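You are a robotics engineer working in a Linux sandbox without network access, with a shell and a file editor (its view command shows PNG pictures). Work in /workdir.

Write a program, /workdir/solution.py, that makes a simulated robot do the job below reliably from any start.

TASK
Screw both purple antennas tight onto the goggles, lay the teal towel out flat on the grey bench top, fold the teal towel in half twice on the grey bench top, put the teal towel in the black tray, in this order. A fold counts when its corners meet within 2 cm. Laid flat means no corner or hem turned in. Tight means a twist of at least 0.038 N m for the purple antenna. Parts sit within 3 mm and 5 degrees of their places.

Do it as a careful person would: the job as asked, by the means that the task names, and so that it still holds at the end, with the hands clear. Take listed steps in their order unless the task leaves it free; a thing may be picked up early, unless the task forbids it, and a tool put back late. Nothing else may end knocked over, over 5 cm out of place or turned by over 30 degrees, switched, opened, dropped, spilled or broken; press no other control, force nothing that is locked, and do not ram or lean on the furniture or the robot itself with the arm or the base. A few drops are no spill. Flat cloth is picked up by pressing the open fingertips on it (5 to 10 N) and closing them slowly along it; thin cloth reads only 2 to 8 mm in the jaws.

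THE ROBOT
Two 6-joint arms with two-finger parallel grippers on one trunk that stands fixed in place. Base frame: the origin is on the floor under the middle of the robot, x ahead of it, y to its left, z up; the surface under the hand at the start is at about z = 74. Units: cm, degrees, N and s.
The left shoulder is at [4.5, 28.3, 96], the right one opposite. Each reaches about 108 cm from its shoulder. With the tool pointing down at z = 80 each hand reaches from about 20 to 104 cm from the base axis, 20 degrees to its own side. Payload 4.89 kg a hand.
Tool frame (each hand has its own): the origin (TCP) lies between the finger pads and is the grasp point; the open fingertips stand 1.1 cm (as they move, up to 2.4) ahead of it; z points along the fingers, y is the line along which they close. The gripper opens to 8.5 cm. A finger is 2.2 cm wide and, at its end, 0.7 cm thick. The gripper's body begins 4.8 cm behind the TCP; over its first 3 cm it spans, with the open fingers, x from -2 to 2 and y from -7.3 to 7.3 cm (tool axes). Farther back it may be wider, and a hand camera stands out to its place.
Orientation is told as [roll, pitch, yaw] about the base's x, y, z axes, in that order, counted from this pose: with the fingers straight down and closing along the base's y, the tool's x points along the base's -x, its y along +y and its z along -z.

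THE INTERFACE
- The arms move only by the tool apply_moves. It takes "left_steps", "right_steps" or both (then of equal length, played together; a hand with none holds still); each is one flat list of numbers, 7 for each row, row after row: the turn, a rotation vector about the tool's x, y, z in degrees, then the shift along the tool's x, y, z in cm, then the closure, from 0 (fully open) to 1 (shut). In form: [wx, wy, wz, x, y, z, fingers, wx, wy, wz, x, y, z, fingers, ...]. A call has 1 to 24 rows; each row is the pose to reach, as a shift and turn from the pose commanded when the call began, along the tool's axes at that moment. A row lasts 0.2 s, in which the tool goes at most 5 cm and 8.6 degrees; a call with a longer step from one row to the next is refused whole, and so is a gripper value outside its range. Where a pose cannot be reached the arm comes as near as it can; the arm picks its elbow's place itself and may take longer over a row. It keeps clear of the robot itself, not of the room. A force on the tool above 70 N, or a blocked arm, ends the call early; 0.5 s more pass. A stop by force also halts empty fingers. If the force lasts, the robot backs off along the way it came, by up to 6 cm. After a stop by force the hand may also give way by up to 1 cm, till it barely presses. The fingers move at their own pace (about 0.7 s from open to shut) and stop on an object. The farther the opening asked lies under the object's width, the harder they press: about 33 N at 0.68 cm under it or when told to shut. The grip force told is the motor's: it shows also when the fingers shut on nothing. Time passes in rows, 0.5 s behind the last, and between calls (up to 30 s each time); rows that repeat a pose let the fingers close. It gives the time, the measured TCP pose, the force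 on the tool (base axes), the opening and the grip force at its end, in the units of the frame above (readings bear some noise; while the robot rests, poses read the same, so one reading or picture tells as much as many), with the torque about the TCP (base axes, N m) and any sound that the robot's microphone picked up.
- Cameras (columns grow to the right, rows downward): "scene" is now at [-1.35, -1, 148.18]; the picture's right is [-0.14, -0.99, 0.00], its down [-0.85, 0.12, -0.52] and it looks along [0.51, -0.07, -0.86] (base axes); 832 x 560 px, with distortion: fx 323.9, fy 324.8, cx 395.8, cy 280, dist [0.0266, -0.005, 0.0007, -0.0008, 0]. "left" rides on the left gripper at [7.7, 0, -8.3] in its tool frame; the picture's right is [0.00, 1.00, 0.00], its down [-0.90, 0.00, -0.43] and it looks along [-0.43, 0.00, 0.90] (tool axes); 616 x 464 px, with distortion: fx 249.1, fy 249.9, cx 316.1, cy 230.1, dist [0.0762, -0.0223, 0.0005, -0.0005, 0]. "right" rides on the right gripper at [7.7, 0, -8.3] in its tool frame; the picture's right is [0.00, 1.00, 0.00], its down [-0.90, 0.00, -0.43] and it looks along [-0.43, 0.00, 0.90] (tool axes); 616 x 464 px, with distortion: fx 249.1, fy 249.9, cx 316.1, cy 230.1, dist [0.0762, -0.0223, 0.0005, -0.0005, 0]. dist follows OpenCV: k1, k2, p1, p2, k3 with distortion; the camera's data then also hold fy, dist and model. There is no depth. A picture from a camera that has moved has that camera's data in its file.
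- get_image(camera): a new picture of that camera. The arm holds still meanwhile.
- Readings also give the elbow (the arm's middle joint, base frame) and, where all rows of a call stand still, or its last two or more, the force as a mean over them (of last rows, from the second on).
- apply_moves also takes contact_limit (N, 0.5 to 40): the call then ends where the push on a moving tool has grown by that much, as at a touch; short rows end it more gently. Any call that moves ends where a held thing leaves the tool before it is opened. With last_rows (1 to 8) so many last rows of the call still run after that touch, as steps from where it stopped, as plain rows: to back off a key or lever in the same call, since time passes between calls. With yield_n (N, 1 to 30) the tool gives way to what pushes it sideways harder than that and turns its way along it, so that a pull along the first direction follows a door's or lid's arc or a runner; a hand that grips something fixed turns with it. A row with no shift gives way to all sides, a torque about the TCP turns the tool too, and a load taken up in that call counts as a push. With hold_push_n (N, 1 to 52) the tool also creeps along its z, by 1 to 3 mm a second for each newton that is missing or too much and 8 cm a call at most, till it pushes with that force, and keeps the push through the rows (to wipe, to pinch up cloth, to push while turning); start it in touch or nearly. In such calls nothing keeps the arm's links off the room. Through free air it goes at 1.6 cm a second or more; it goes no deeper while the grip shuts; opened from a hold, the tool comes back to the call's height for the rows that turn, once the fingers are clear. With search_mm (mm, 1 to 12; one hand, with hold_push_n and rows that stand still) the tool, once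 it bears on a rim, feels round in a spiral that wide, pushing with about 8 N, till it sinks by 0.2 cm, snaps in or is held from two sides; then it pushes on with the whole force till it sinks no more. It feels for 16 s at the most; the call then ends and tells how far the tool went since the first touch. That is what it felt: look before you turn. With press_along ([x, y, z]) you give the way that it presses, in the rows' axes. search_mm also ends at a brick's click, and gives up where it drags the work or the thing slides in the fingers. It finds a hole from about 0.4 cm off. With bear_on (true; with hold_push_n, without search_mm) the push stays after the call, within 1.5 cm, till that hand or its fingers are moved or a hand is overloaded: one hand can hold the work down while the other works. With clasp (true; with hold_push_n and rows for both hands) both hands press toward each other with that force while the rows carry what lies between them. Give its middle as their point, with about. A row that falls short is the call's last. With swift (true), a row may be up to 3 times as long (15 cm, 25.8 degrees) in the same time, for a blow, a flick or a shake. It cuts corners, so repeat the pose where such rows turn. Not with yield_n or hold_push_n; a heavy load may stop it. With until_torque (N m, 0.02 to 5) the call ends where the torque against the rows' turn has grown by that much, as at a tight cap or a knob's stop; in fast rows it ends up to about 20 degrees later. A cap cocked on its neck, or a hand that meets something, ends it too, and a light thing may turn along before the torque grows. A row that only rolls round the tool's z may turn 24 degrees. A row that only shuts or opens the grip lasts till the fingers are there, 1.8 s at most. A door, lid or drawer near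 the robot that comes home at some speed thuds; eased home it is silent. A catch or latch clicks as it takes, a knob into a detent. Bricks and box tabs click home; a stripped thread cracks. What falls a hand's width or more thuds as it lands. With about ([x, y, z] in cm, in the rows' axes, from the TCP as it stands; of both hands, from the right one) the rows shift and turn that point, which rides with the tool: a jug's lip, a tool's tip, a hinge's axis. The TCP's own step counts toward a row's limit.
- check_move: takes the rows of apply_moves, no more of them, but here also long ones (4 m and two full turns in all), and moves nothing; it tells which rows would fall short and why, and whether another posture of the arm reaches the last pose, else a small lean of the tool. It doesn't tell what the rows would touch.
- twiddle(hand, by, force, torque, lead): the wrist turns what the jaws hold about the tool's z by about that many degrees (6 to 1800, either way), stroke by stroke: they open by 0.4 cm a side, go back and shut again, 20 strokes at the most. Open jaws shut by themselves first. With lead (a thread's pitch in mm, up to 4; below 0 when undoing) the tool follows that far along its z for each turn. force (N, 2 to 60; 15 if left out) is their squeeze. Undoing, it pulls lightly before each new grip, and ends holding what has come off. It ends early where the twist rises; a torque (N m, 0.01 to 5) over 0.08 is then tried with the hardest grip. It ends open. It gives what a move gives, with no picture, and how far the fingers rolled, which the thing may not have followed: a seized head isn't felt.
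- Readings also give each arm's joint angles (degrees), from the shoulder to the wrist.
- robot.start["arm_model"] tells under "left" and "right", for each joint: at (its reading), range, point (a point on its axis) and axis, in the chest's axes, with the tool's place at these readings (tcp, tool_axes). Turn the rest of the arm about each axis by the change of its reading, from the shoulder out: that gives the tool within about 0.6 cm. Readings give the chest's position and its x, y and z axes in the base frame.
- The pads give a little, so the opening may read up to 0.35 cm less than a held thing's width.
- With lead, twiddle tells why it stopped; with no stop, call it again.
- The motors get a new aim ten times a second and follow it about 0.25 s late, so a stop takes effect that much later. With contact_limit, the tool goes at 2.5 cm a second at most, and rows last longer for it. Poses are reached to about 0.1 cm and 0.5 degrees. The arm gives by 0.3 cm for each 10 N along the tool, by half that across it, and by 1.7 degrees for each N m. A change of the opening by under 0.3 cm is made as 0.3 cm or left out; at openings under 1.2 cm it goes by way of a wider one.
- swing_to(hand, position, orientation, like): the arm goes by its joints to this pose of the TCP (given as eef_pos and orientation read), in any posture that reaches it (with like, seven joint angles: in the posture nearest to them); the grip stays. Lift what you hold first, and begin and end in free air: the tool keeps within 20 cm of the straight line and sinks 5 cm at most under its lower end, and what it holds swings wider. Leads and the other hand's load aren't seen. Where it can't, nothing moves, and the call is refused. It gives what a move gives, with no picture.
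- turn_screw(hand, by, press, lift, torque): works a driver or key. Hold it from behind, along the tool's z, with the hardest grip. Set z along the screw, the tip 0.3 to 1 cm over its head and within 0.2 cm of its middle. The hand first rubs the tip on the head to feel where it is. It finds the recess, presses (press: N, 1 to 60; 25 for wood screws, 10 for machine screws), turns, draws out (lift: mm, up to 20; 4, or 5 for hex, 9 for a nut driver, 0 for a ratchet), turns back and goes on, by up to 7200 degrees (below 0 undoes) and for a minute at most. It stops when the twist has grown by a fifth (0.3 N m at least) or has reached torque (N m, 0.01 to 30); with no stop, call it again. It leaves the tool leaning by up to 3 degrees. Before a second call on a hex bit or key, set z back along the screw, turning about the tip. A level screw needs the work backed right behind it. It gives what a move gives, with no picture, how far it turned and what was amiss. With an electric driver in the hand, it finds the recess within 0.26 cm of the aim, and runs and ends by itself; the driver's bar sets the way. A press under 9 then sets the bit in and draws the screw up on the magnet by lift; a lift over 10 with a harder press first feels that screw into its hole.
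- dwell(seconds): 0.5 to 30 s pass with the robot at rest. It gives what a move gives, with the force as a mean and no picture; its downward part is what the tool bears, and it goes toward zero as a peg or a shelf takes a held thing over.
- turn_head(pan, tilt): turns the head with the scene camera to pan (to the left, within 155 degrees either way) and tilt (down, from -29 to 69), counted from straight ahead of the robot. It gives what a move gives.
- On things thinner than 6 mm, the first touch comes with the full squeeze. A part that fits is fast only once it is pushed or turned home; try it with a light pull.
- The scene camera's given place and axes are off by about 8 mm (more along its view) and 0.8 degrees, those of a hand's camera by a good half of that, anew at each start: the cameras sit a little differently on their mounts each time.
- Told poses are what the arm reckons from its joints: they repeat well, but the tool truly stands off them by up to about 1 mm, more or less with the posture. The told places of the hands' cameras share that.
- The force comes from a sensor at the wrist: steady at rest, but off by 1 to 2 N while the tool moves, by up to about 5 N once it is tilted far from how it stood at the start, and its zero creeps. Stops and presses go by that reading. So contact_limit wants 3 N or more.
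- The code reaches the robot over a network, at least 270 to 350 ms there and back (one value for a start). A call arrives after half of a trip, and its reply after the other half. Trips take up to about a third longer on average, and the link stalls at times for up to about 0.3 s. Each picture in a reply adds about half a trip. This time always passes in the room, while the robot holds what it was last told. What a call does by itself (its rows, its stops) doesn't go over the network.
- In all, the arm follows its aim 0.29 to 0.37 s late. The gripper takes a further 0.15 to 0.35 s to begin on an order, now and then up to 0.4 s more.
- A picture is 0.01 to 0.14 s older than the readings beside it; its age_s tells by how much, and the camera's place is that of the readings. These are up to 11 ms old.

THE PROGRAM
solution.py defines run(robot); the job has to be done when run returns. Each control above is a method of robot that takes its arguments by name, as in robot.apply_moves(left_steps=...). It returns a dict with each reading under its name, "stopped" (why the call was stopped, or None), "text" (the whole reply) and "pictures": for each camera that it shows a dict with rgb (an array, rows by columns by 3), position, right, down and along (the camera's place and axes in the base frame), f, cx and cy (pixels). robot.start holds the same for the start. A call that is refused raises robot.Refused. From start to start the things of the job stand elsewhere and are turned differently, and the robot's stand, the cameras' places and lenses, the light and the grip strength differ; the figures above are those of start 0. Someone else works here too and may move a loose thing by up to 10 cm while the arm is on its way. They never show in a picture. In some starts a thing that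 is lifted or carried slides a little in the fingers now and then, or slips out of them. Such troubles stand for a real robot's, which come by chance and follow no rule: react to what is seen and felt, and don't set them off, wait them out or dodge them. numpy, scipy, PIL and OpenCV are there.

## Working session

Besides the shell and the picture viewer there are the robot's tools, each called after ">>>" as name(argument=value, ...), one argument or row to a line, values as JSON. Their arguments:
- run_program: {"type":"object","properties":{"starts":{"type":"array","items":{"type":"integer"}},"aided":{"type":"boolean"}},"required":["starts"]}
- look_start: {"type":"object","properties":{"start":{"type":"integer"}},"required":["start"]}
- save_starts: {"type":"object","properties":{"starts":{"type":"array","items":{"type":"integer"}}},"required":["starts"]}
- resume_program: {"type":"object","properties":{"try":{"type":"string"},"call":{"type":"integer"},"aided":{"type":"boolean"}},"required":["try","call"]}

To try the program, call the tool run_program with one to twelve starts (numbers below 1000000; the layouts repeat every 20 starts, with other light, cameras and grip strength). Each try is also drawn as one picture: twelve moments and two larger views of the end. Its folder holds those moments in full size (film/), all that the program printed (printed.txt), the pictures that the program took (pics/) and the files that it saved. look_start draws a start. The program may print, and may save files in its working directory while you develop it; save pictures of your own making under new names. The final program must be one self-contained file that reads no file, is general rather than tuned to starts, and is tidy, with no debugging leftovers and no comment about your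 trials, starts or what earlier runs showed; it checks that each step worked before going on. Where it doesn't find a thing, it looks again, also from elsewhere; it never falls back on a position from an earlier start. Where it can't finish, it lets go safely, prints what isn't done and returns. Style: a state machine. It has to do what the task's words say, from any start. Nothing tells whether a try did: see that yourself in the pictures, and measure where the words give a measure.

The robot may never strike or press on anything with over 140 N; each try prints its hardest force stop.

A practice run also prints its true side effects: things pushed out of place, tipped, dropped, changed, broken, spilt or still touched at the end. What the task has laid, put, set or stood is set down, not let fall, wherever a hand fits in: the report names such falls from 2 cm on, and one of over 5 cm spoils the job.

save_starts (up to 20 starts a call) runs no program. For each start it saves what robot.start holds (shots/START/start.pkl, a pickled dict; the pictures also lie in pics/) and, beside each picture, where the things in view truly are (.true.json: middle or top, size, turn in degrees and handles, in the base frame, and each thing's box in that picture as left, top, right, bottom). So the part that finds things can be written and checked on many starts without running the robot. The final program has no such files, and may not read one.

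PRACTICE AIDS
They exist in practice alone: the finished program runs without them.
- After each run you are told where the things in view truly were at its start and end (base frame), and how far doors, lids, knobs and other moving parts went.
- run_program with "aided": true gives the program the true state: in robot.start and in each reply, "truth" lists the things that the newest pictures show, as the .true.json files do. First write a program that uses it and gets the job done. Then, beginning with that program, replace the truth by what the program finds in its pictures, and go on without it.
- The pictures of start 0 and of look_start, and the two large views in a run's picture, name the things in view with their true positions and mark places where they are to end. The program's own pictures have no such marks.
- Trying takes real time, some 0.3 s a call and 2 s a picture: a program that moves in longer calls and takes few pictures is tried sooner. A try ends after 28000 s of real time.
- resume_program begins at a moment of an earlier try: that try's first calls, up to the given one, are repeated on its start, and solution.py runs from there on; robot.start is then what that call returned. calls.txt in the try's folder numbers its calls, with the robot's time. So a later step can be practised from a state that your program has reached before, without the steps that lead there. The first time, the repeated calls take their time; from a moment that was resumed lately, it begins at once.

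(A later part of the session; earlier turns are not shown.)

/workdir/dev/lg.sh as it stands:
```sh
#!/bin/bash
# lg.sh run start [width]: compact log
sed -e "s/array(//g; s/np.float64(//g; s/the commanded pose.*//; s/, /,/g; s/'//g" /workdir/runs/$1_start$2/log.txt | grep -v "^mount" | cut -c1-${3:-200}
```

```bash
cd /workdir; for s in 0 1 2 4 6 7 8 9 12 14 17 19; do echo == $s; dev/lg.sh 018 $s 150 | grep "variant\|FOLD2\|SETBACK\|^OVER\|^GRIP\|^STOWED\|^FREE\|^PATTED\|STATE [12]" ; dev/lg.sh 018 $s 150 | grep -A1 "^PLACED " | tail -1; done
```

```text
== 0
variant 8 mode 0 toe 20 37.0 7.590941156007315
SETBACK a move was stopped: stopped in row 9 (right hand): the held thing left the tool; 
SETBACK the towel is not in the fingers t 77.9 [52.5,24.97,80.91] [0.0,0.0,-105.8] F [0.1,-0.1,-1.0] w 0.00 gf 26.9  t 77.9 [45.01,-28.03,104.01] [0.0
== 1
variant 5 mode 1 toe 35 37.0 -16.605238887635778
SETBACK a corner of the towel is not where it was t 146.7 [67.01,23.18,87.05] [-0.2,0.3,39.2] F [-0.2,0.1,-0.3] w 5.04 gf 0.1  t 146.7 [65.29,-15.17,8
SETBACK a corner of the towel is not where it was t 160.8 [67.02,23.18,87.03] [-0.2,-0.1,39.1] F [0.2,0.3,0.1] w 5.04 gf 0.2  t 160.8 [65.28,-15.13,87
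== 2
variant 4 mode 0 toe 35 39.2 6.253764637518636
== 4
variant 4 mode 0 toe 35 39.2 -4.718827479165407
STATE 1 t 184 sides [22.4 30.  20.  29.5] misfit 2.4 creased 15.9 area 629 []
OVER C(-2.1 1.4 0.3) D(-0.9 -0.5 1.7) B(3.9 1.0 2.2) A(3.5 1.1 0.6)
GRIP C(-2.0 1.4 0.3) D(-0.2 -0.0 1.7) B(3.7 0.9 4.3) A(3.6 1.0 2.6)
FOLD2 C(-2.0 1.4 0.2) D(0.1 0.3 1.3) B(3.9 0.6 1.4) A(3.8 1.3 0.5)
STATE 2 t 235 sides [21.4  3.7 28.2 20.3] misfit 6.9 creased 17.2 area 290 []
STOWED C(21.5 -9.9 0.7) D(15.1 -5.8 0.7) B(-1.6 0.4 2.6) A(-1.3 0.3 1.0) max 25.2
FREE C(21.0 -10.1 0.7) D(14.5 -6.2 0.7) B(-2.7 -0.4 4.0) A(-1.8 0.3 1.2) max 25.6
PATTED C(21.0 -10.1 0.7) D(14.5 -6.2 0.7) B(-2.4 -0.1 3.1) A(-1.6 0.9 1.2) max 25.5
LOOK [54.8 19.9] ([[45.1,35.7,77.0],[42.9,7.9,75.3],[43.9,4.7,74.9],[45.8,34.2,74.3]],0.49,77.2)
== 6
variant 3 mode 1 toe 20 37.0 2.750383780047578
== 7
variant 11 mode 1 toe 20 37.0 1.8080408421142327
STATE 1 t 189 sides [22.1 29.8 21.2 29.9] misfit 0.5 creased 0.0 area 650 []
OVER C(-0.8 -0.3 0.3) D(-0.2 -0.2 0.8) B(6.2 3.6 1.0) A(3.0 3.4 1.9)
GRIP C(-0.4 0.1 0.3) D(0.6 0.7 0.6) B(6.9 4.6 0.3) A(2.6 3.6 5.0)
FOLD2 C(-0.5 -0.0 0.3) D(0.5 0.6 0.4) B(7.0 4.6 0.3) A(3.4 0.9 1.0)
STATE 2 t 242 sides [24.6 16.7 20.2 19.7] misfit 2.1 creased 7.1 area 401 []
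STOWED C(21.2 -8.5 1.9) D(17.4 0.1 0.7) B(-1.1 0.2 1.4) A(-1.0 -0.4 0.5) max 23.9
FREE C(20.9 -8.7 1.7) D(17.3 -0.0 0.7) B(-1.4 1.4 0.7) A(-0.9 -2.5 0.7) max 24.4
PATTED C(20.9 -8.7 1.7) D(17.3 -0.0 0.7) B(-1.4 1.4 0.7) A(-0.8 -2.6 0.7) max 24.4
LOOK [49.8 16.5] ([[38.7,2.9,75.8],[38.5,31.8,74.7],[38.4,31.2,74.3],[38.5,1.5,74.4]],0.51,76.1)
== 8
variant 7 mode 1 toe 35 37.0 4.198977323974869
STATE 1 t 148 sides [22.  29.8 21.6 29.5] misfit 0.8 creased 0.0 area 650 []
OVER C(-0.5 0.4 0.3) D(-0.3 -0.1 0.9) B(6.0 3.3 0.8) A(3.3 2.6 2.5)
GRIP C(0.2 1.0 0.3) D(0.4 0.5 0.9) B(4.3 1.8 2.7) A(2.9 2.7 4.9)
FOLD2 C(0.2 0.9 0.3) D(0.4 0.4 0.9) B(2.9 -0.4 0.8) A(1.4 -0.2 3.7)
STATE 2 t 199 sides [23.3 16.4 19.6 14.9] misfit 1.4 creased 7.5 area 325 []
STOWED C(39.4 -8.4 0.5) D(13.6 -0.1 1.1) B(-1.4 0.2 2.0) A(19.8 -11.5 0.9) max 41.7
FREE C(39.4 -8.4 0.5) D(13.6 -0.1 1.1) B(-0.4 -5.3 2.7) A(19.8 -11.5 1.0) max 39.9
PATTED C(39.4 -8.4 0.5) D(13.6 -0.1 1.1) B(-0.4 -5.3 2.7) A(19.8 -11.5 1.0) max 39.9
LOOK [49.9 16.3] ([[38.7,2.3,74.9],[39.1,31.5,74.9],[39.7,31.4,74.5],[38.7,1.9,74.3]],0.51,76.0)
== 9
variant 9 mode 1 toe 20 37.0 5.0230019402929065
SETBACK the towel is not in the fingers t 120.2 [40.24,48.02,81.26] [0.1,0.0,-49.3] F [-0.2,-0.2,-0.4] w 0.00 gf 28.5  t 120.2 [37.4,6.19,81.23] [0.1,
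STATE 1 t 171 sides [21.8 29.5 21.7 30.1] misfit 0.7 creased 0.0 area 652 []
OVER C(-1.2 -0.7 0.3) D(-0.5 -0.6 0.8) B(6.7 3.2 0.9) A(3.8 2.6 2.0)
GRIP C(-0.9 -0.4 0.3) D(-0.1 -0.3 0.8) B(5.0 1.5 2.7) A(3.5 2.6 5.2)
FOLD2 C(-1.0 -0.4 0.3) D(-0.2 -0.2 0.7) B(1.9 0.2 0.6) A(1.6 0.4 3.8)
STATE 2 t 222 sides [24.4 16.  18.8 13.1] misfit 1.8 creased 16.9 area 304 []
STOWED C(7.3 -9.7 1.5) D(0.0 -0.4 0.8) B(-1.6 0.0 1.5) A(-0.1 -0.2 5.7) max 13.2
FREE C(7.3 -9.7 1.6) D(0.7 -0.7 0.7) B(-1.6 0.3 0.7) A(-1.6 -0.0 3.0) max 13.4
PATTED C(7.3 -9.7 1.5) D(0.7 -1.0 0.7) B(-1.6 0.3 0.7) A(-1.8 -0.4 1.8) max 13.4
LOOK [50.3 17.4] ([[38.9,4.5,74.9],[39.9,33.1,75.2],[39.9,32.5,74.3],[38.9,2.9,74.3]],0.51,75.9)
== 12
variant 10 mode 2 toe 20 37.0 9.014808320835758
SETBACK the towel is not in the fingers t 116.5 [40.34,52.61,78.76] [0.0,0.0,-49.2] F [-0.2,0.1,0.1] w 0.00 gf 28.0  t 116.5 [38.01,10.61,78.93] [0.0,
STATE 1 t 207 sides [30.4 22.  29.7 21.7] misfit 0.8 creased 0.1 area 659 []
OVER C(-0.5 0.1 0.3) D(-17.6 14.3 0.3) B(7.1 4.5 0.3) A(-0.3 -0.3 0.9)
GRIP C(-1.1 0.5 2.9) D(-17.5 14.6 0.3) B(5.6 2.3 0.3) A(-0.5 0.1 3.6)
FOLD2 C(2.8 0.9 0.3) D(-17.1 12.7 0.4) B(5.6 0.4 0.3) A(-0.1 -0.7 0.7)
STATE 2 t 258 sides [19.4 20.9 23.2 18.4] misfit 3.4 creased 15.2 area 406 []
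STOWED C(26.3 -16.6 0.3) D(25.8 -3.3 0.5) B(-1.9 0.0 2.0) A(22.0 -8.4 5.9) max 32.7
FREE C(26.3 -16.6 0.3) D(25.7 -3.5 0.3) B(-1.2 2.9 2.0) A(21.1 -8.0 5.8) max 33.7
PATTED C(26.3 -16.6 0.3) D(25.7 -3.5 0.3) B(-1.2 2.9 1.2) A(21.1 -8.0 5.8) max 33.7
LOOK [49.  18.8] ([[38.3,4.2,74.6],[37.3,33.1,74.8],[37.3,32.3,74.3],[39.7,2.8,74.5]],0.5,76.0)
== 14
variant 1 mode 1 toe 20 44.2 -9.088335145481544
STATE 1 t 188 sides [22.4 29.9 20.6 30. ] misfit 1.6 creased 9.1 area 646 []
OVER C(-1.9 -0.1 0.3) D(0.0 0.0 0.7) B(4.5 3.6 0.8) A(4.3 1.4 0.8)
GRIP C(-1.8 -0.1 0.3) D(0.1 0.1 0.9) B(3.0 2.6 3.0) A(3.8 1.7 3.1)
FOLD2 C(-1.8 -0.1 0.3) D(-0.1 0.1 0.4) B(0.7 -1.4 1.1) A(0.5 -1.5 0.4)
STATE 2 t 245 sides [15.2 22.8 17.  21.1] misfit 1.0 creased 0.2 area 346 []
STOWED C(9.6 -7.6 0.9) D(0.4 0.1 2.6) B(-2.4 0.7 4.4) A(-1.9 0.2 2.3) max 14.6
FREE C(9.6 -7.6 0.7) D(0.3 -1.4 0.7) B(-2.3 -2.2 1.3) A(-2.1 -1.9 0.7) max 13.1
PATTED C(9.6 -7.6 0.7) D(0.2 -1.3 0.7) B(-2.4 -2.1 1.3) A(-2.1 -1.9 0.7) max 13.2
LOOK [60.7 18. ] ([[51.1,33.9,75.8],[49.2,5.5,75.3],[49.8,2.9,75.0],[51.2,32.6,74.3]],0.49,76.5)
== 17
variant 2 mode 2 toe 20 37.0 -8.517119191866037
STATE 1 t 218 sides [22.2 30.  21.  29.5] misfit 1.1 creased 0.0 area 644 []
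OVER C(-0.8 -0.1 0.3) D(-0.4 -0.3 0.9) B(6.8 6.0 1.2) A(3.3 6.4 1.1)
GRIP C(-0.7 -0.1 0.4) D(-0.3 -0.2 0.9) B(5.5 5.9 3.9) A(3.1 6.4 4.5)
FOLD2 C(-2.1 -1.3 0.3) D(-1.7 -1.6 0.8) B(3.9 -2.0 0.5) A(1.6 -2.1 2.5)
STATE 2 t 272 sides [16.7 22.5 14.9 20.3] misfit 3.0 creased 8.1 area 324 []
STOWED C(17.4 -1.3 0.7) D(15.9 3.4 0.7) B(-1.2 0.1 2.0) A(0.3 -0.2 4.5) max 18.6
FREE C(17.3 -1.4 0.6) D(15.8 3.4 0.7) B(-1.0 0.2 1.0) A(0.8 -1.4 1.7) max 18.4
PATTED C(17.3 -1.4 0.6) D(15.8 3.4 0.7) B(-1.0 0.2 1.0) A(0.8 -1.4 1.7) max 18.4
LOOK [48.9 16.8] ([[38.4,31.7,74.3],[38.1,1.9,74.3],[37.6,3.6,75.5],[38.7,32.1,74.8]],0.49,76.2)
== 19
variant 10 mode 2 toe 20 44.2 11.882746604620156
STATE 1 t 185 sides [21.8 29.7 21.7 30. ] misfit 0.9 creased 0.0 area 653 []
OVER C(-1.0 -0.1 0.3) D(-0.4 -0.3 0.9) B(7.2 4.8 0.8) A(4.7 5.0 1.4)
GRIP C(-0.8 -0.0 0.3) D(-0.1 -0.2 0.9) B(6.0 4.0 3.8) A(4.0 5.3 4.7)
FOLD2 C(-1.1 -0.1 0.3) D(-0.3 -0.3 0.8) B(5.6 0.9 0.3) A(1.9 -0.6 1.7)
STATE 2 t 241 sides [16.8 23.4 15.2 19.4] misfit 1.8 creased 4.0 area 329 []
SETBACK a move was stopped: the arm fell short t 250.2 [42.0,49.96,104.05] [0.2,0.2,-0.3] F [0.0,-0.9,0.7] w 8.53 gf 0.0  t 250.2 [50.71,42.0,83.74] [
LOOK [60.5 23.7] ([[49.0,10.3,74.6],[49.8,39.0,74.9],[49.8,38.2,74.3],[50.1,8.8,74.3]],0.5,76.2)
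```

```bash
cd /workdir; wc -l src/*.py dev/*.py; cat src/a_head.py src/b_view.py src/c_arms.py
```

```text
   81 src/a_head.py
  126 src/b_view.py
  160 src/c_arms.py
  124 src/d_cloth.py
  304 src/g_towel.py
  121 dev/base0.py
    5 dev/before_scene.py
   17 dev/col.py
   12 dev/crop.py
   25 dev/e1.py
   37 dev/e10.py
   46 dev/e11.py
   42 dev/e12.py
   18 dev/e13.py
   37 dev/e14.py
   23 dev/e15.py
   37 dev/e16.py
   50 dev/e2.py
   11 dev/e3.py
   17 dev/e4.py
   21 dev/e5.py
   33 dev/e6.py
   39 dev/e7.py
   65 dev/e8.py
   32 dev/e9.py
    0 dev/fix.py
   20 dev/load.py
    9 dev/lookpics.py
    4 dev/looks.py
    9 dev/mont.py
    8 dev/nth.py
   17 dev/t1.py
   10 dev/t2.py
   12 dev/t_mount.py
   15 dev/t_mount2.py
   33 dev/util.py
 1620 total
"""Screw two antennas onto video goggles, then spread, fold and stow a towel.

Lengths are in cm, angles in degrees, forces in N; places are in the base frame.
"""
import itertools

import cv2
import numpy as np
from scipy import ndimage, optimize, spatial
from scipy.spatial.transform import Rotation

LEFT, RIGHT = "left", "right"
HANDS = (LEFT, RIGHT)
SIDE = {LEFT: 1.0, RIGHT: -1.0}
UP = np.array([0.0, 0.0, 1.0])
FINGERS_DOWN = np.diag([-1.0, 1.0, -1.0])

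# The gripper.
JAW_MAX = 8.5
PAD_HALF_WIDTH = 1.1
TIP_OPEN, TIP_SHUT = 1.1, 2.4
CAMERA_OUT = 7.7

# The arm: from the TCP to the wrist, the wrist's two offsets, and the two long links nearly stretched.
HAND_LENGTH, WRIST_BACK, WRIST_OFFSET, ARM_SPAN = 24.2, 10.0, 13.4, 80.0

# The things of the job.
TOWEL_LONG, TOWEL_SHORT, CLOTH = 43.8, 29.4, 0.3


class Setback(Exception):
    """A step did not work; the state machine decides how to go on."""


# ---------------------------------------------------------------- geometry

def wrap(angle, period=360.0):
    return (angle + period / 2) % period - period / 2


def norm(v):
    return float(np.linalg.norm(v))


def unit(v):
    return np.asarray(v, float) / max(norm(v), 1e-9)


def azimuth(v):
    return float(np.degrees(np.arctan2(v[1], v[0])))


def heading(angle):
    return np.array([np.cos(np.radians(angle)), np.sin(np.radians(angle))])


def at(xy, z):
    return np.array([xy[0], xy[1], z], float)


def turn(axis, angle):
    return Rotation.from_rotvec(unit(axis) * angle, degrees=True).as_matrix()


def attitude(yaw=0.0, tilt=0.0, toward=0.0):
    """Tool axes: turned by yaw, the fingers tilted from straight down toward an azimuth."""
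    return turn(at(heading(toward - 90.0), 0.0), tilt) @ turn(UP, yaw) @ FINGERS_DOWN


def split_attitude(axes):
    """The yaw and the tilt (a level rotation vector) that make up these tool axes."""
    axis = np.cross(UP, -axes[:, 2])
    tilt = unit(axis) * np.degrees(np.arctan2(norm(axis), -axes[2, 2]))
    level = Rotation.from_rotvec(-tilt, degrees=True).as_matrix() @ axes @ FINGERS_DOWN
    return azimuth(level[:, 0]), tilt


def tip_length(opening):
    """How far the fingertips stand ahead of the TCP."""
    return TIP_SHUT - (TIP_SHUT - TIP_OPEN) * (opening / JAW_MAX) ** 2.2


# ---------------------------------------------------------------- pictures

# Each paint as a direction in the plane of (log R/G, log B/G), with the spread
# of that direction and the least strength that counts.
PAINTS = {
    "teal": (181.0, 13.0, 0.30),
    "purple": (61.0, 20.0, 0.40),
    "gold": (-77.0, 10.0, 0.38),
    "wood": (-57.0, 11.0, 0.24),
    "orange": (-40.0, 14.0, 0.50),
}


class View:
    """A picture with its camera; mount corrects the camera's told pose."""

    def __init__(self, picture, mount=None):
        self.rgb = picture["rgb"]
        self.lens = np.array([[picture["f"], 0, picture["cx"]],
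                              [0, picture.get("fy", picture["f"]), picture["cy"]], [0, 0, 1.0]])
        self.dist = np.array(picture.get("dist", np.zeros(5)), float)
        told = np.column_stack([picture["right"], picture["down"], picture["along"]])
        self.axes = Rotation.from_matrix(told).as_matrix()
        self.position = np.array(picture["position"], float)
        if mount is not None:
            self.position = self.position + self.axes @ mount[:3]
            self.axes = self.axes @ Rotation.from_rotvec(mount[3:], degrees=True).as_matrix()
        smooth = cv2.GaussianBlur(self.rgb.astype(np.float32), (0, 0), 0.8) + 6.0
        self.light = smooth.mean(axis=2)
        self.chroma = np.log(smooth[..., [0, 2]] / smooth[..., 1:2])
        grey = (np.linalg.norm(self.chroma, axis=2) < 0.25) & (self.light > 55) & (self.light < 235)
        self.grey = 120.0
        if grey.sum() > 2000:
            self.chroma -= np.median(self.chroma[grey], axis=0)
            self.grey = float(np.median(self.light[grey]))

    def pixels(self, in_camera):
        """Pixels of points given in the camera's own axes."""
        depth = np.maximum(in_camera[..., 2], 1e-3)
        x, y = in_camera[..., 0] / depth, in_camera[..., 1] / depth
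        k1, k2, p1, p2, k3 = self.dist
        r2 = np.minimum(x * x + y * y, 3.5)
        gain = 1 + r2 * (k1 + r2 * (k2 + r2 * k3))
        u = x * gain + 2 * p1 * x * y + p2 * (r2 + 2 * x * x)
        v = y * gain + 2 * p2 * x * y + p1 * (r2 + 2 * y * y)
        return np.stack([u, v], axis=-1) * np.diag(self.lens)[:2] + self.lens[:2, 2]

    def project(self, points):
        return self.pixels((np.asarray(points, float) - self.position) @ self.axes)

    def rays(self, pixels):
        flat = cv2.undistortPoints(np.array(pixels, float).reshape(-1, 1, 2), self.lens, self.dist)
        return np.column_stack([flat.reshape(-1, 2), np.ones(len(flat))]) @ self.axes.T

    def on_plane(self, pixels, z):
        """The places (x, y) at height z that these pixels show."""
        rays = self.rays(pixels)
        reach = (z - self.position[2]) / np.minimum(rays[:, 2:], -1e-3)
        return (self.position + rays * reach)[:, :2]

    def paint(self, name):
        direction, spread, least = PAINTS[name]
        a, b = self.chroma[..., 0], self.chroma[..., 1]
        off = np.abs(wrap(np.degrees(np.arctan2(b, a)) - direction))
        return (off < spread) & (np.hypot(a, b) > least) & (self.light > 0.2 * self.grey)

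    def blobs(self, name, least):
        """The pixels (column, row) of each patch of a paint, the largest first."""
        mask = cv2.morphologyEx(self.paint(name).astype(np.uint8), cv2.MORPH_CLOSE, np.ones((3, 3), np.uint8))
        labels, count = ndimage.label(ndimage.binary_fill_holes(mask))
        sizes = np.bincount(labels.ravel())
        order = sorted((k for k in range(1, count + 1) if sizes[k] >= least), key=lambda k: -sizes[k])
        return [np.argwhere(labels == k)[:, ::-1].astype(float) for k in order]


def sample(image, pixels):
    """Values of an image between its pixels."""
    return ndimage.map_coordinates(image, [pixels[..., 1], pixels[..., 0]], order=1, mode="nearest")


def pad_outline(opening):
    """Points on the rims of the two open pads, with the way out of the pad, in the tool frame."""
    points, outward = [], []
    for y in (-opening / 2, opening / 2):
        for x in np.linspace(-0.75, 0.75, 10):
            points.append((x, y, TIP_OPEN))
            outward.append((0, 0, 1))
        for z in np.linspace(TIP_OPEN - 3.3, TIP_OPEN - 0.5, 10):
            points += [(-PAD_HALF_WIDTH, y, z), (PAD_HALF_WIDTH, y, z)]
            outward += [(-1, 0, 0), (1, 0, 0)]
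    return np.array(points, float), np.array(outward, float)


def fit_mount(view, tcp, axes, opening):
    """The hand camera's mounting error (shift, turn) from where it sees the pads; also the fit's contrast."""
    points, outward = pad_outline(opening)
    rim = (points @ axes.T + tcp - view.position) @ view.axes
    beyond = rim + 0.01 * outward @ axes.T @ view.axes
    along = view.pixels(rim + 0.01 * np.cross(outward, (0, 1, 0)) @ axes.T @ view.axes) - view.pixels(rim)
    normal = np.stack([-along[:, 1], along[:, 0]], axis=1) / np.linalg.norm(along, axis=1, keepdims=True)
    normal *= np.sign(np.sum(normal * (view.pixels(beyond) - view.pixels(rim)), axis=1))[:, None]

    def contrast(pixels, image, step):
        inside, outside = sample(image, pixels - step * normal), sample(image, pixels + step * normal)
        return (outside - inside) / (outside + inside)

    steps = np.arange(-1.5, 1.51, 0.1)
    shifts = np.stack(np.meshgrid(steps[3:-3], steps[3:-3], steps, indexing="ij"), axis=-1).reshape(-1, 3)
    scores = np.minimum(contrast(view.pixels(rim - shifts[:, None]), view.light, 2.5), 0.3).mean(axis=1)
    mount = np.concatenate([shifts[np.argmax(scores)], np.zeros(3)])

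    def seen(m):
        return view.pixels((rim - m[:3]) @ Rotation.from_rotvec(m[3:], degrees=True).as_matrix())

    offsets = np.arange(-4.0, 4.01, 0.1)
    for _ in range(2):
        probes = seen(mount) + offsets[:, None, None] * normal
        slope = sample(view.light, probes + normal) - sample(view.light, probes - normal)
        edges = probes[np.argmax(slope, axis=0), np.arange(len(rim))]
        mount = optimize.least_squares(
            lambda m: np.concatenate([np.sum((seen(m) - edges) * normal, axis=1) / 0.3, m[3:] / (0.15, 0.15, 0.5)]),
            mount, loss="soft_l1").x
    misfit = np.abs(np.sum((seen(mount) - edges) * normal, axis=1))
    return mount, float(np.mean(misfit < 0.8))



# ---------------------------------------------------------------- the arms

class Pose:
    """A place and attitude of a TCP, with the jaws' opening."""

    def __init__(self, position, axes, opening):
        self.position, self.axes, self.opening = np.array(position, float), axes, float(opening)

    def but(self, position=None, axes=None, opening=None, shift=(0, 0, 0)):
        return Pose((self.position if position is None else np.array(position, float)) + shift,
                    self.axes if axes is None else axes, self.opening if opening is None else opening)


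class Arms:
    """Moves the two hands between poses of the base frame and takes their pictures."""

    def __init__(self, robot):
        self.robot = robot
        self.reading = robot.dwell(seconds=0.5)
        self.aim = {hand: self.measured(hand) for hand in HANDS}
        self.mount = {}
        self.root = {hand: np.array([6.0, 42.0 * SIDE[hand], 0.0]) + self.reading["chest position"] for hand in HANDS}

    def measured(self, hand, opening=None):
        axes = Rotation.from_euler("xyz", self.reading[hand + "_orientation"], degrees=True).as_matrix()
        return Pose(self.reading[hand + "_eef_pos"], axes @ FINGERS_DOWN,
                    min(self.width(hand), JAW_MAX) if opening is None else opening)

    def width(self, hand):
        return self.reading[hand + "_gripper_width"]

    def force(self, hand):
        return np.array(self.reading[hand + "_ft_force"], float)

    def yaw(self, hand):
        return split_attitude(self.aim[hand].axes)[0]

    def facing(self, hand, position):
        """The yaw at which the wrist stands in the middle of its range."""
        out = position[:2] - self.root[hand][:2]
        return azimuth(out) + SIDE[hand] * np.degrees(np.arcsin(min(1.0, WRIST_OFFSET / norm(out))))

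    def wrist_turn(self, hand, position, yaw):
        return wrap(yaw - self.facing(hand, position))

    def easier_yaw(self, hand, place, yaw, later_place=None, later_turn=0.0):
        """The yaw or its opposite, whichever leaves the wrist more room here and after a later turn."""
        swing = 0.0 if later_place is None else wrap(self.facing(hand, later_place) - self.facing(hand, place))

        def strain(choice):
            now = self.wrist_turn(hand, place, choice)
            return max(abs(now), abs(now + later_turn - swing))

        return min((yaw, yaw + 180.0), key=strain)

    def reaches(self, hand, position, axes=FINGERS_DOWN):
        wrist = position - HAND_LENGTH * axes[:, 2]
        across = at(heading(self.facing(hand, wrist) + 90.0), 0.0)
        wrist = wrist + WRIST_BACK * unit(np.cross(across, axes[:, 2])) + SIDE[hand] * WRIST_OFFSET * across
        return norm(wrist - self.root[hand]) < ARM_SPAN

    def upright(self, hand, position, yaw, opening):
        """A pose with the fingers down, or leaning outward as little as the arm's reach demands."""
        position = np.array(position, float)
        for tilt in range(0, 65, 5):
            axes = attitude(yaw, tilt, self.facing(hand, position))
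            if self.reaches(hand, position, axes):
                return Pose(position, axes, opening)
        raise Setback("a place is out of reach")

    def paths(self, goals, step, least=1):
        """Rows that lead the hands through their poses in step, the wrists staying within their range."""
        goals = {hand: goal if isinstance(goal, list) else [goal] for hand, goal in goals.items()}
        rows, last = {hand: [] for hand in goals}, dict(self.aim)
        for k in range(max(map(len, goals.values()))):
            legs, count = {}, least
            for hand, poses in goals.items():
                goal = poses[min(k, len(poses) - 1)]
                start, end = self.coordinates(hand, last[hand]), self.coordinates(hand, goal)
                legs[hand], last[hand] = (start, end - start), goal
                shift, rotation = norm((end - start)[:3]), norm((end - start)[3:6])
                only_rolls = len(goals) == 1 and norm((end - start)[:5]) < 1e-6
                count = max(count, int(np.ceil(max(shift / step, rotation / (22.0 if only_rolls else 7.6)))))
            for hand, (start, change) in legs.items():
                for q in start + change * np.arange(1, count + 1)[:, None] / count:
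                    lean = Rotation.from_rotvec([q[3], q[4], 0], degrees=True).as_matrix()
                    rows[hand].append(Pose(q[:3], lean @ attitude(q[5]), q[6] if least > 1 else last[hand].opening))
        return rows

    def coordinates(self, hand, pose):
        yaw, tilt = split_attitude(pose.axes)
        yaw = self.facing(hand, pose.position) + self.wrist_turn(hand, pose.position, yaw)
        return np.concatenate([pose.position, tilt[:2], [yaw, pose.opening]])

    def numbers(self, hand, rows):
        base, flat = self.aim[hand], []
        for row in rows:
            flat += [*Rotation.from_matrix(base.axes.T @ row.axes).as_rotvec(degrees=True),
                     *(base.axes.T @ (row.position - base.position)), np.clip(1 - row.opening / JAW_MAX, 0, 1)]
        return [float(value) for value in flat]

    def note(self, reply, hands=()):
        """Take in a reply; the named hands are aimed anew at where they stand."""
        self.reading = reply
        for hand in hands:
            self.aim[hand] = self.measured(hand, self.aim[hand].opening)
        return reply

    def rest(self, seconds=0.5, hands=()):
        self.note(self.robot.dwell(seconds=seconds), hands)

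    def miss(self, hand, pose):
        """How far the hand stands from a pose: cm, degrees."""
        now = self.measured(hand)
        return np.array([norm(now.position - pose.position),
                         np.degrees(Rotation.from_matrix(now.axes.T @ pose.axes).magnitude())])

    def play(self, rows, **options):
        """Play the hands' rows together; returns why they ended early, or None."""
        length = len(next(iter(rows.values())))
        size = int(np.ceil(length / np.ceil(length / 24)))
        for first in range(0, length, size):
            part = {hand: poses[first:first + size] for hand, poses in rows.items()}
            steps = {hand + "_steps": self.numbers(hand, poses) for hand, poses in part.items()}
            self.reading = reply = self.robot.apply_moves(**steps, **options)
            self.aim.update({hand: poses[-1] for hand, poses in part.items()})
            stopped = reply["stopped"]
            if stopped or "hold_push_n" in options:
                self.note(reply, part)
            elif any(np.any(self.miss(hand, self.aim[hand]) > (1.2, 4.0)) for hand in part):
                self.note(reply, part)
                stopped = "the arm fell short"
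            if stopped:
                log("STOP", stopped[:140], reply["text"][:0 if "left the tool" in stopped else 900].replace("\n", " | "))  # dev
                return stopped
        return None

    def move(self, goals, step=4.5):
        """Move through free air; goals maps each hand to a pose or a list of poses."""
        stopped = self.play(self.paths(goals, step))
        if stopped:
            raise Setback("a move was stopped: " + stopped)

    def settle(self, goals):
        """Stand at these poses exactly, whatever the last touch left in the arms' aim."""
        for _ in range(3):
            off = [hand for hand, pose in goals.items() if np.any(self.miss(hand, pose) > (0.12, 0.6))]
            if not off:
                return
            self.rest(hands=off)
            self.move({hand: goals[hand] for hand in off})

    def jaws(self, openings, rows=1, **options):
        goals = {hand: self.aim[hand].but(opening=width) for hand, width in openings.items()}
        return self.play(self.paths(goals, 1.0, least=rows), **options)

    def view(self, camera):
        return View(self.robot.get_image(camera=camera)["pictures"][camera], self.mount.get(camera))
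```

```bash
cd /workdir; cat src/d_cloth.py; cat dev/util.py dev/build.sh dev/e16.py
```

```text
# ---------------------------------------------------------------- seeing the towel

class Corner:
    """A tip of the towel's outline, with the way into the cloth."""

    def __init__(self, tip, inward, angle=90.0):
        self.tip, self.inward, self.angle = np.array(tip, float), unit(inward), angle


class Towel:
    """What one picture shows of the towel as it lies at a height."""

    SPACING = 0.1

    def __init__(self, view, z):
        self.view, self.z = view, z
        paint = cv2.morphologyEx(view.paint("teal").astype(np.uint8), cv2.MORPH_CLOSE, np.ones((3, 3), np.uint8))
        paint = cv2.GaussianBlur(cv2.morphologyEx(paint, cv2.MORPH_OPEN, np.ones((3, 3), np.uint8)) * 255, (0, 0), 0.9)
        fine = cv2.resize(paint, None, fx=3, fy=3, interpolation=cv2.INTER_LINEAR) > 175
        contours = cv2.findContours(fine.astype(np.uint8), cv2.RETR_EXTERNAL, cv2.CHAIN_APPROX_NONE)[0]
        contours = [c for c in contours if cv2.contourArea(c) > 2000]
        if not contours:
            raise Setback("the towel is not in view")
        pixels = (max(contours, key=cv2.contourArea)[:, 0] - 1.0) / 3
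        self.whole = bool(np.all(pixels > 2) and np.all(pixels < np.array(paint.shape[::-1]) - 3))
        ring = view.on_plane(pixels, z)
        self.area = cv2.contourArea(ring.astype(np.float32), oriented=True)
        if self.area < 0:
            ring, self.area = ring[::-1], -self.area
        ring = ndimage.gaussian_filter1d(ring, 2.0, axis=0, mode="wrap")
        arc = np.concatenate([[0], np.cumsum(np.minimum(np.linalg.norm(np.diff(ring, axis=0), axis=1), 2.0))])
        even = np.arange(0, arc[-1], self.SPACING)
        self.ring = np.column_stack([np.interp(even, arc, ring[:, 0]), np.interp(even, arc, ring[:, 1])])
        self.middle = (self.ring.min(axis=0) + self.ring.max(axis=0)) / 2

    def distance(self, points):
        """How far points lie from the outline."""
        return spatial.cKDTree(self.ring).query(points)[0]

    def corners(self, chord=4.0):
        """The outline's outward corners."""
        count = int(chord / self.SPACING)
        ahead, behind = np.roll(self.ring, -count, axis=0) - self.ring, np.roll(self.ring, count, axis=0) - self.ring
        first = np.degrees(np.arctan2(ahead[:, 1], ahead[:, 0]))
        angle = (np.degrees(np.arctan2(behind[:, 1], behind[:, 0])) - first) % 360
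        sharpest = angle == ndimage.minimum_filter1d(angle, 2 * count + 1, mode="wrap")
        return [Corner(self.ring[k], heading(first[k] + angle[k] / 2), angle[k])
                for k in np.flatnonzero(sharpest & (angle < 135))]

    def corner_near(self, expected, within=3.0):
        """The tip that points the same way as an expected corner and lies near it."""
        offsets = self.ring - expected.tip
        near = offsets[np.linalg.norm(offsets, axis=1) < within + 3.0]
        if len(near) > 20:
            across = heading(azimuth(expected.inward) + 90)
            depth = near @ expected.inward
            cap = near[depth < depth.min() + 1.2] @ across
            tip = expected.tip + depth.min() * expected.inward + (cap.min() + cap.max()) / 2 * across
            if norm(tip - expected.tip) < within and np.ptp(cap) < 7.0:
                return Corner(tip, expected.inward, expected.angle)
        raise Setback("a corner of the towel is not where it was")

    def frame(self):
        """The corners, anticlockwise, of the four straight sides that fit the outline best."""
        box = cv2.boxPoints(cv2.minAreaRect(self.ring.astype(np.float32))).astype(float)
        if cv2.contourArea(box.astype(np.float32), oriented=True) < 0:
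            box = box[::-1]
        lines = []
        for start, end in zip(box, np.roll(box, -1, axis=0)):
            along, inward = unit(end - start), heading(azimuth(end - start) + 90)
            run, depth = (self.ring - start) @ along / norm(end - start), (self.ring - start) @ inward
            side = (run > 0.15) & (run < 0.85) & (depth < 4.0)
            slope, gap = np.polyfit(run[side], depth[side], 1) if side.sum() > 20 else (0.0, 0.0)
            lines.append((start + gap * inward, end - start + slope * inward))
        return np.array([p + u * np.linalg.solve(np.column_stack([u, -v]), q - p)[0]
                         for (p, u), (q, v) in zip(lines[-1:] + lines[:-1], lines)])

    def misfit(self, frame):
        """How far the outline strays from a frame at the worst, corners included."""
        border = frame.astype(np.float32)
        stray = max(abs(cv2.pointPolygonTest(border, tuple(map(float, p)), True)) for p in self.ring[::5])
        return max(stray, self.distance(frame).max() - 0.3)

    def shade(self, places):
        """How much darker the cloth is at these places than around them."""
        brightness = np.log(self.view.light)
        points = np.concatenate([places, np.full(places.shape[:-1] + (1,), self.z)], axis=-1)
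        return sample(ndimage.gaussian_filter(brightness, 4.0) - brightness, self.view.project(points))

    def hem_shows(self, start, end):
        """The share of a line along which a hem shows, as the outline or as a shadow on cloth below."""
        line = start + np.linspace(0.1, 0.9, 40)[:, None] * (end - start)
        strip = line[:, None] + np.linspace(-2.8, 2.8, 29)[:, None] * heading(azimuth(end - start) + 90)
        inside = self.distance(strip) > 0.8
        return float(np.mean(((self.shade(strip) * inside).max(axis=1) > 0.03) | (self.distance(line) < 1.6)))

    def creased(self, frame, margin=2.2):
        """The area within a frame, away from its sides, that the shadows of hems and creases cover."""
        first, second = frame[1] - frame[0], frame[3] - frame[0]
        a, b = np.meshgrid(*(np.arange(margin, norm(side) - margin, 0.25) / norm(side) for side in (first, second)))
        places = frame[0] + a[..., None] * first + b[..., None] * second
        places += (a * b)[..., None] * (frame[2] - frame[1] - second)
        return float(np.sum(self.shade(places) > 0.04)) * 0.25 ** 2

    def long_hems(self):
        """Pairs of corners that a long hem joins, the cloth to the left of the way from first to second."""
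        corners, hems = self.corners(), []
        for first, second in itertools.permutations(corners, 2):
            way = azimuth(second.tip - first.tip)
            leans = wrap(azimuth(first.inward) - way), wrap(way + 180 - azimuth(second.inward))
            fits = abs(norm(second.tip - first.tip) - TOWEL_LONG) < 3.5 and all(-5 < lean < 75 for lean in leans)
            if fits and any(c.angle > 75 and abs(lean - c.angle / 2) < 14 for c, lean in zip((first, second), leans)):
                hems.append((self.hem_shows(first.tip, second.tip), first, second))
        return sorted(hems, key=lambda hem: -hem[0])


def sides_of(frame):
    return np.linalg.norm(np.roll(frame, -1, axis=0) - frame, axis=1)


def corner_of(frame, k):
    return Corner(frame[k % 4], unit(frame[(k + 1) % 4] - frame[k % 4]) + unit(frame[(k - 1) % 4] - frame[k % 4]))

# ---- dev helpers
import pickle, os
def things(r, name):
    return [o for o in r.get("truth", []) if o["name"] == name]
def log(*a):
    with open("log.txt", "a") as f: print(*a, file=f)
def brief(A, h):
    r = A.reading
    return "t %.1f %s %s F %s w %.2f gf %.1f %s" % (r["t"], r[h + "_eef_pos"], r[h + "_orientation"], r[h + "_ft_force"], r[h + "_gripper_width"], r[h + "_grasp_force"], (r["stopped"] or "")[:150])
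def tw(A):
    t = things(A.reading, "teal towel")
    return (t[0]["own_corners"], t[0]["lies_open"], t[0]["top_z"]) if t else None
def calib(A, h):
    A.note(A.robot.dwell(seconds=0.5)); p = A.measured(h)
    A.mount[h], q = fit_mount(A.view(h), p.position, p.axes, A.width(h)); log("mount", h, A.mount[h].round(2), q)
def pinch(A, spots, w=3.5, push=7, rows=8):
    A.move({h: Pose(at(p, 84), attitude(y), w) for h, (p, y) in spots.items()})
    A.move({h: A.aim[h].but(at(p, 74 + tip_length(w) + 1.8)) for h, (p, y) in spots.items()}, step=2.5)
    A.play({h: [A.aim[h]] * 7 for h in spots}, hold_push_n=push)
    if A.jaws(dict.fromkeys(spots, 0), rows, hold_push_n=push): A.jaws(dict.fromkeys(spots, 0), hold_push_n=push)
    for h in spots: log("  closed", brief(A, h))
class TrueSite:
    def __init__(self, s0):
        b = things(s0, "grey bench top")[0]["top"]; self.z = 74.0; pts = []
        for o in things(s0, "video goggles") + things(s0, "antenna holder"):
            u = heading(o["yaw"]); v = heading(o["yaw"] + 90)
            pts += [np.array(o["centre"][:2]) + o["size"][0] / 2 * np.cos(a) * u + o["size"][1] / 2 * np.sin(a) * v for a in np.linspace(0, 6.28, 40)]
        self.obstacles = np.array(pts); self.front = b[0] - 34.2; self.near = max(b[0] - 34.2 + 3.5, 37.0); self.right = self.obstacles[:, 1].max() + 10
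        self.tray = np.array([b[0] - 16, b[1] - 67.8]); self.tray_heading = 0.0
        self.parking = {LEFT: (42, 50), RIGHT: (45, min(-28, self.right - 35))}
    def clearance(self, p):
        return np.linalg.norm(self.obstacles - p, axis=1).min()
#!/bin/bash
# build.sh experiment.py : library + dev helpers + experiment
cd /workdir; cat src/[a-y]_*.py dev/util.py dev/$1 > solution.py; python3 -m py_compile solution.py; date
def run(robot):
    global VAR, BITE, SHARP, SBITE, DELTA, MODE, TOE
    A = Arms(robot); s0 = robot.start
    gg = things(s0, "video goggles")[0]["centre"]; VAR = int(abs(gg[0] * 10 + gg[1] * 10)) % 12
    BITE = 0.6; SHARP = 0.9; SBITE = 1.6; DELTA = 1.0; MODE = (0, 1, 2, 1)[VAR % 4]; TOE = (20, 35)[VAR // 4 % 2]
    site = TrueSite(s0); W = TowelWork(A, site); log("variant", VAR, "mode", MODE, "toe", TOE, site.near, site.right)
    calib(A, LEFT); calib(A, RIGHT)
    place = np.array(things(s0, "teal towel")[0]["centre"][:2]); stage = 0; lays = 0; fails = 0
    for it in range(10):
        try:
            if A.reading["t"] > 260 and stage == 0: print("slow"); return
            t = W.look(place); f = t.frame(); sd = np.sort(sides_of(f)); place = np.array([site.near + 15, site.right + 22])
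            log("STATE", stage, "t %.0f" % A.reading["t"], "sides", sides_of(f).round(1), "misfit %.1f creased %.1f area %.0f" % (t.misfit(f), t.creased(f), t.area), [round(h[0], 2) for h in t.long_hems()])
            if stage == 1: oc = W.fold_again(f); stage = 2; continue
            if stage == 2:
                W.stow(f, oc); A.move({RIGHT: A.upright(RIGHT, at(site.tray, 100), 0, 8.5)}); A.view(RIGHT); log("END", tw(A)); print("done", VAR); return
            flat = sd[0] > 28.3 and sd[2] > 41.8 and t.misfit(f) < 1.4 and t.creased(f) < 2
            if flat or (lays >= 2 and t.area > 1200): W.fold_once(f); stage = 1; continue
            if t.area > 1100:
                d = t.distance(f); k = min((k for k in range(4) if sides_of(f)[k] > 35), key=lambda k: max(d[k], d[(k + 1) % 4], 1.3) - 0.05 * sides_of(f)[k]); log('  corner gaps', d.round(1), k)
                W.lay_flat(corner_of(f, k), corner_of(f, k + 1)); lays += 1; continue
            hems = [h for h in t.long_hems() if h[0] > 0.6]
            if hems:
                best = max(hems, key=lambda h: h[0] - 0.01 * (abs(h[1].angle - 90) + abs(h[2].angle - 90)))
                W.lay_flat(best[1], best[2]); lays += 1; continue
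            c = W.free_corner(t)
            for k in range(3):
                c, n = W.draw_out(c, 0.8 if k else 1.5)
                if n > (45 if k else 48): break
                W.release([LEFT]); A.move(W.park(RIGHT))
            W.lay_diagonal(c)
        except Setback as e:
            log("SETBACK", e, brief(A, LEFT), brief(A, RIGHT)); A.view("scene"); fails += 1
            if fails > 1 or stage: print("setback", stage, str(e)[:40]); return
            hs = [h for h in HANDS if W.holds(h)]
            if hs: A.play(A.paths({h: A.upright(h, at(A.aim[h].position, 78), A.yaw(h), 0) for h in hs}, 4))
            A.jaws(dict.fromkeys(HANDS, 5)); A.play(A.paths({h: A.aim[h].but(at(A.aim[h].position, 95)) for h in HANDS}, 4))
```

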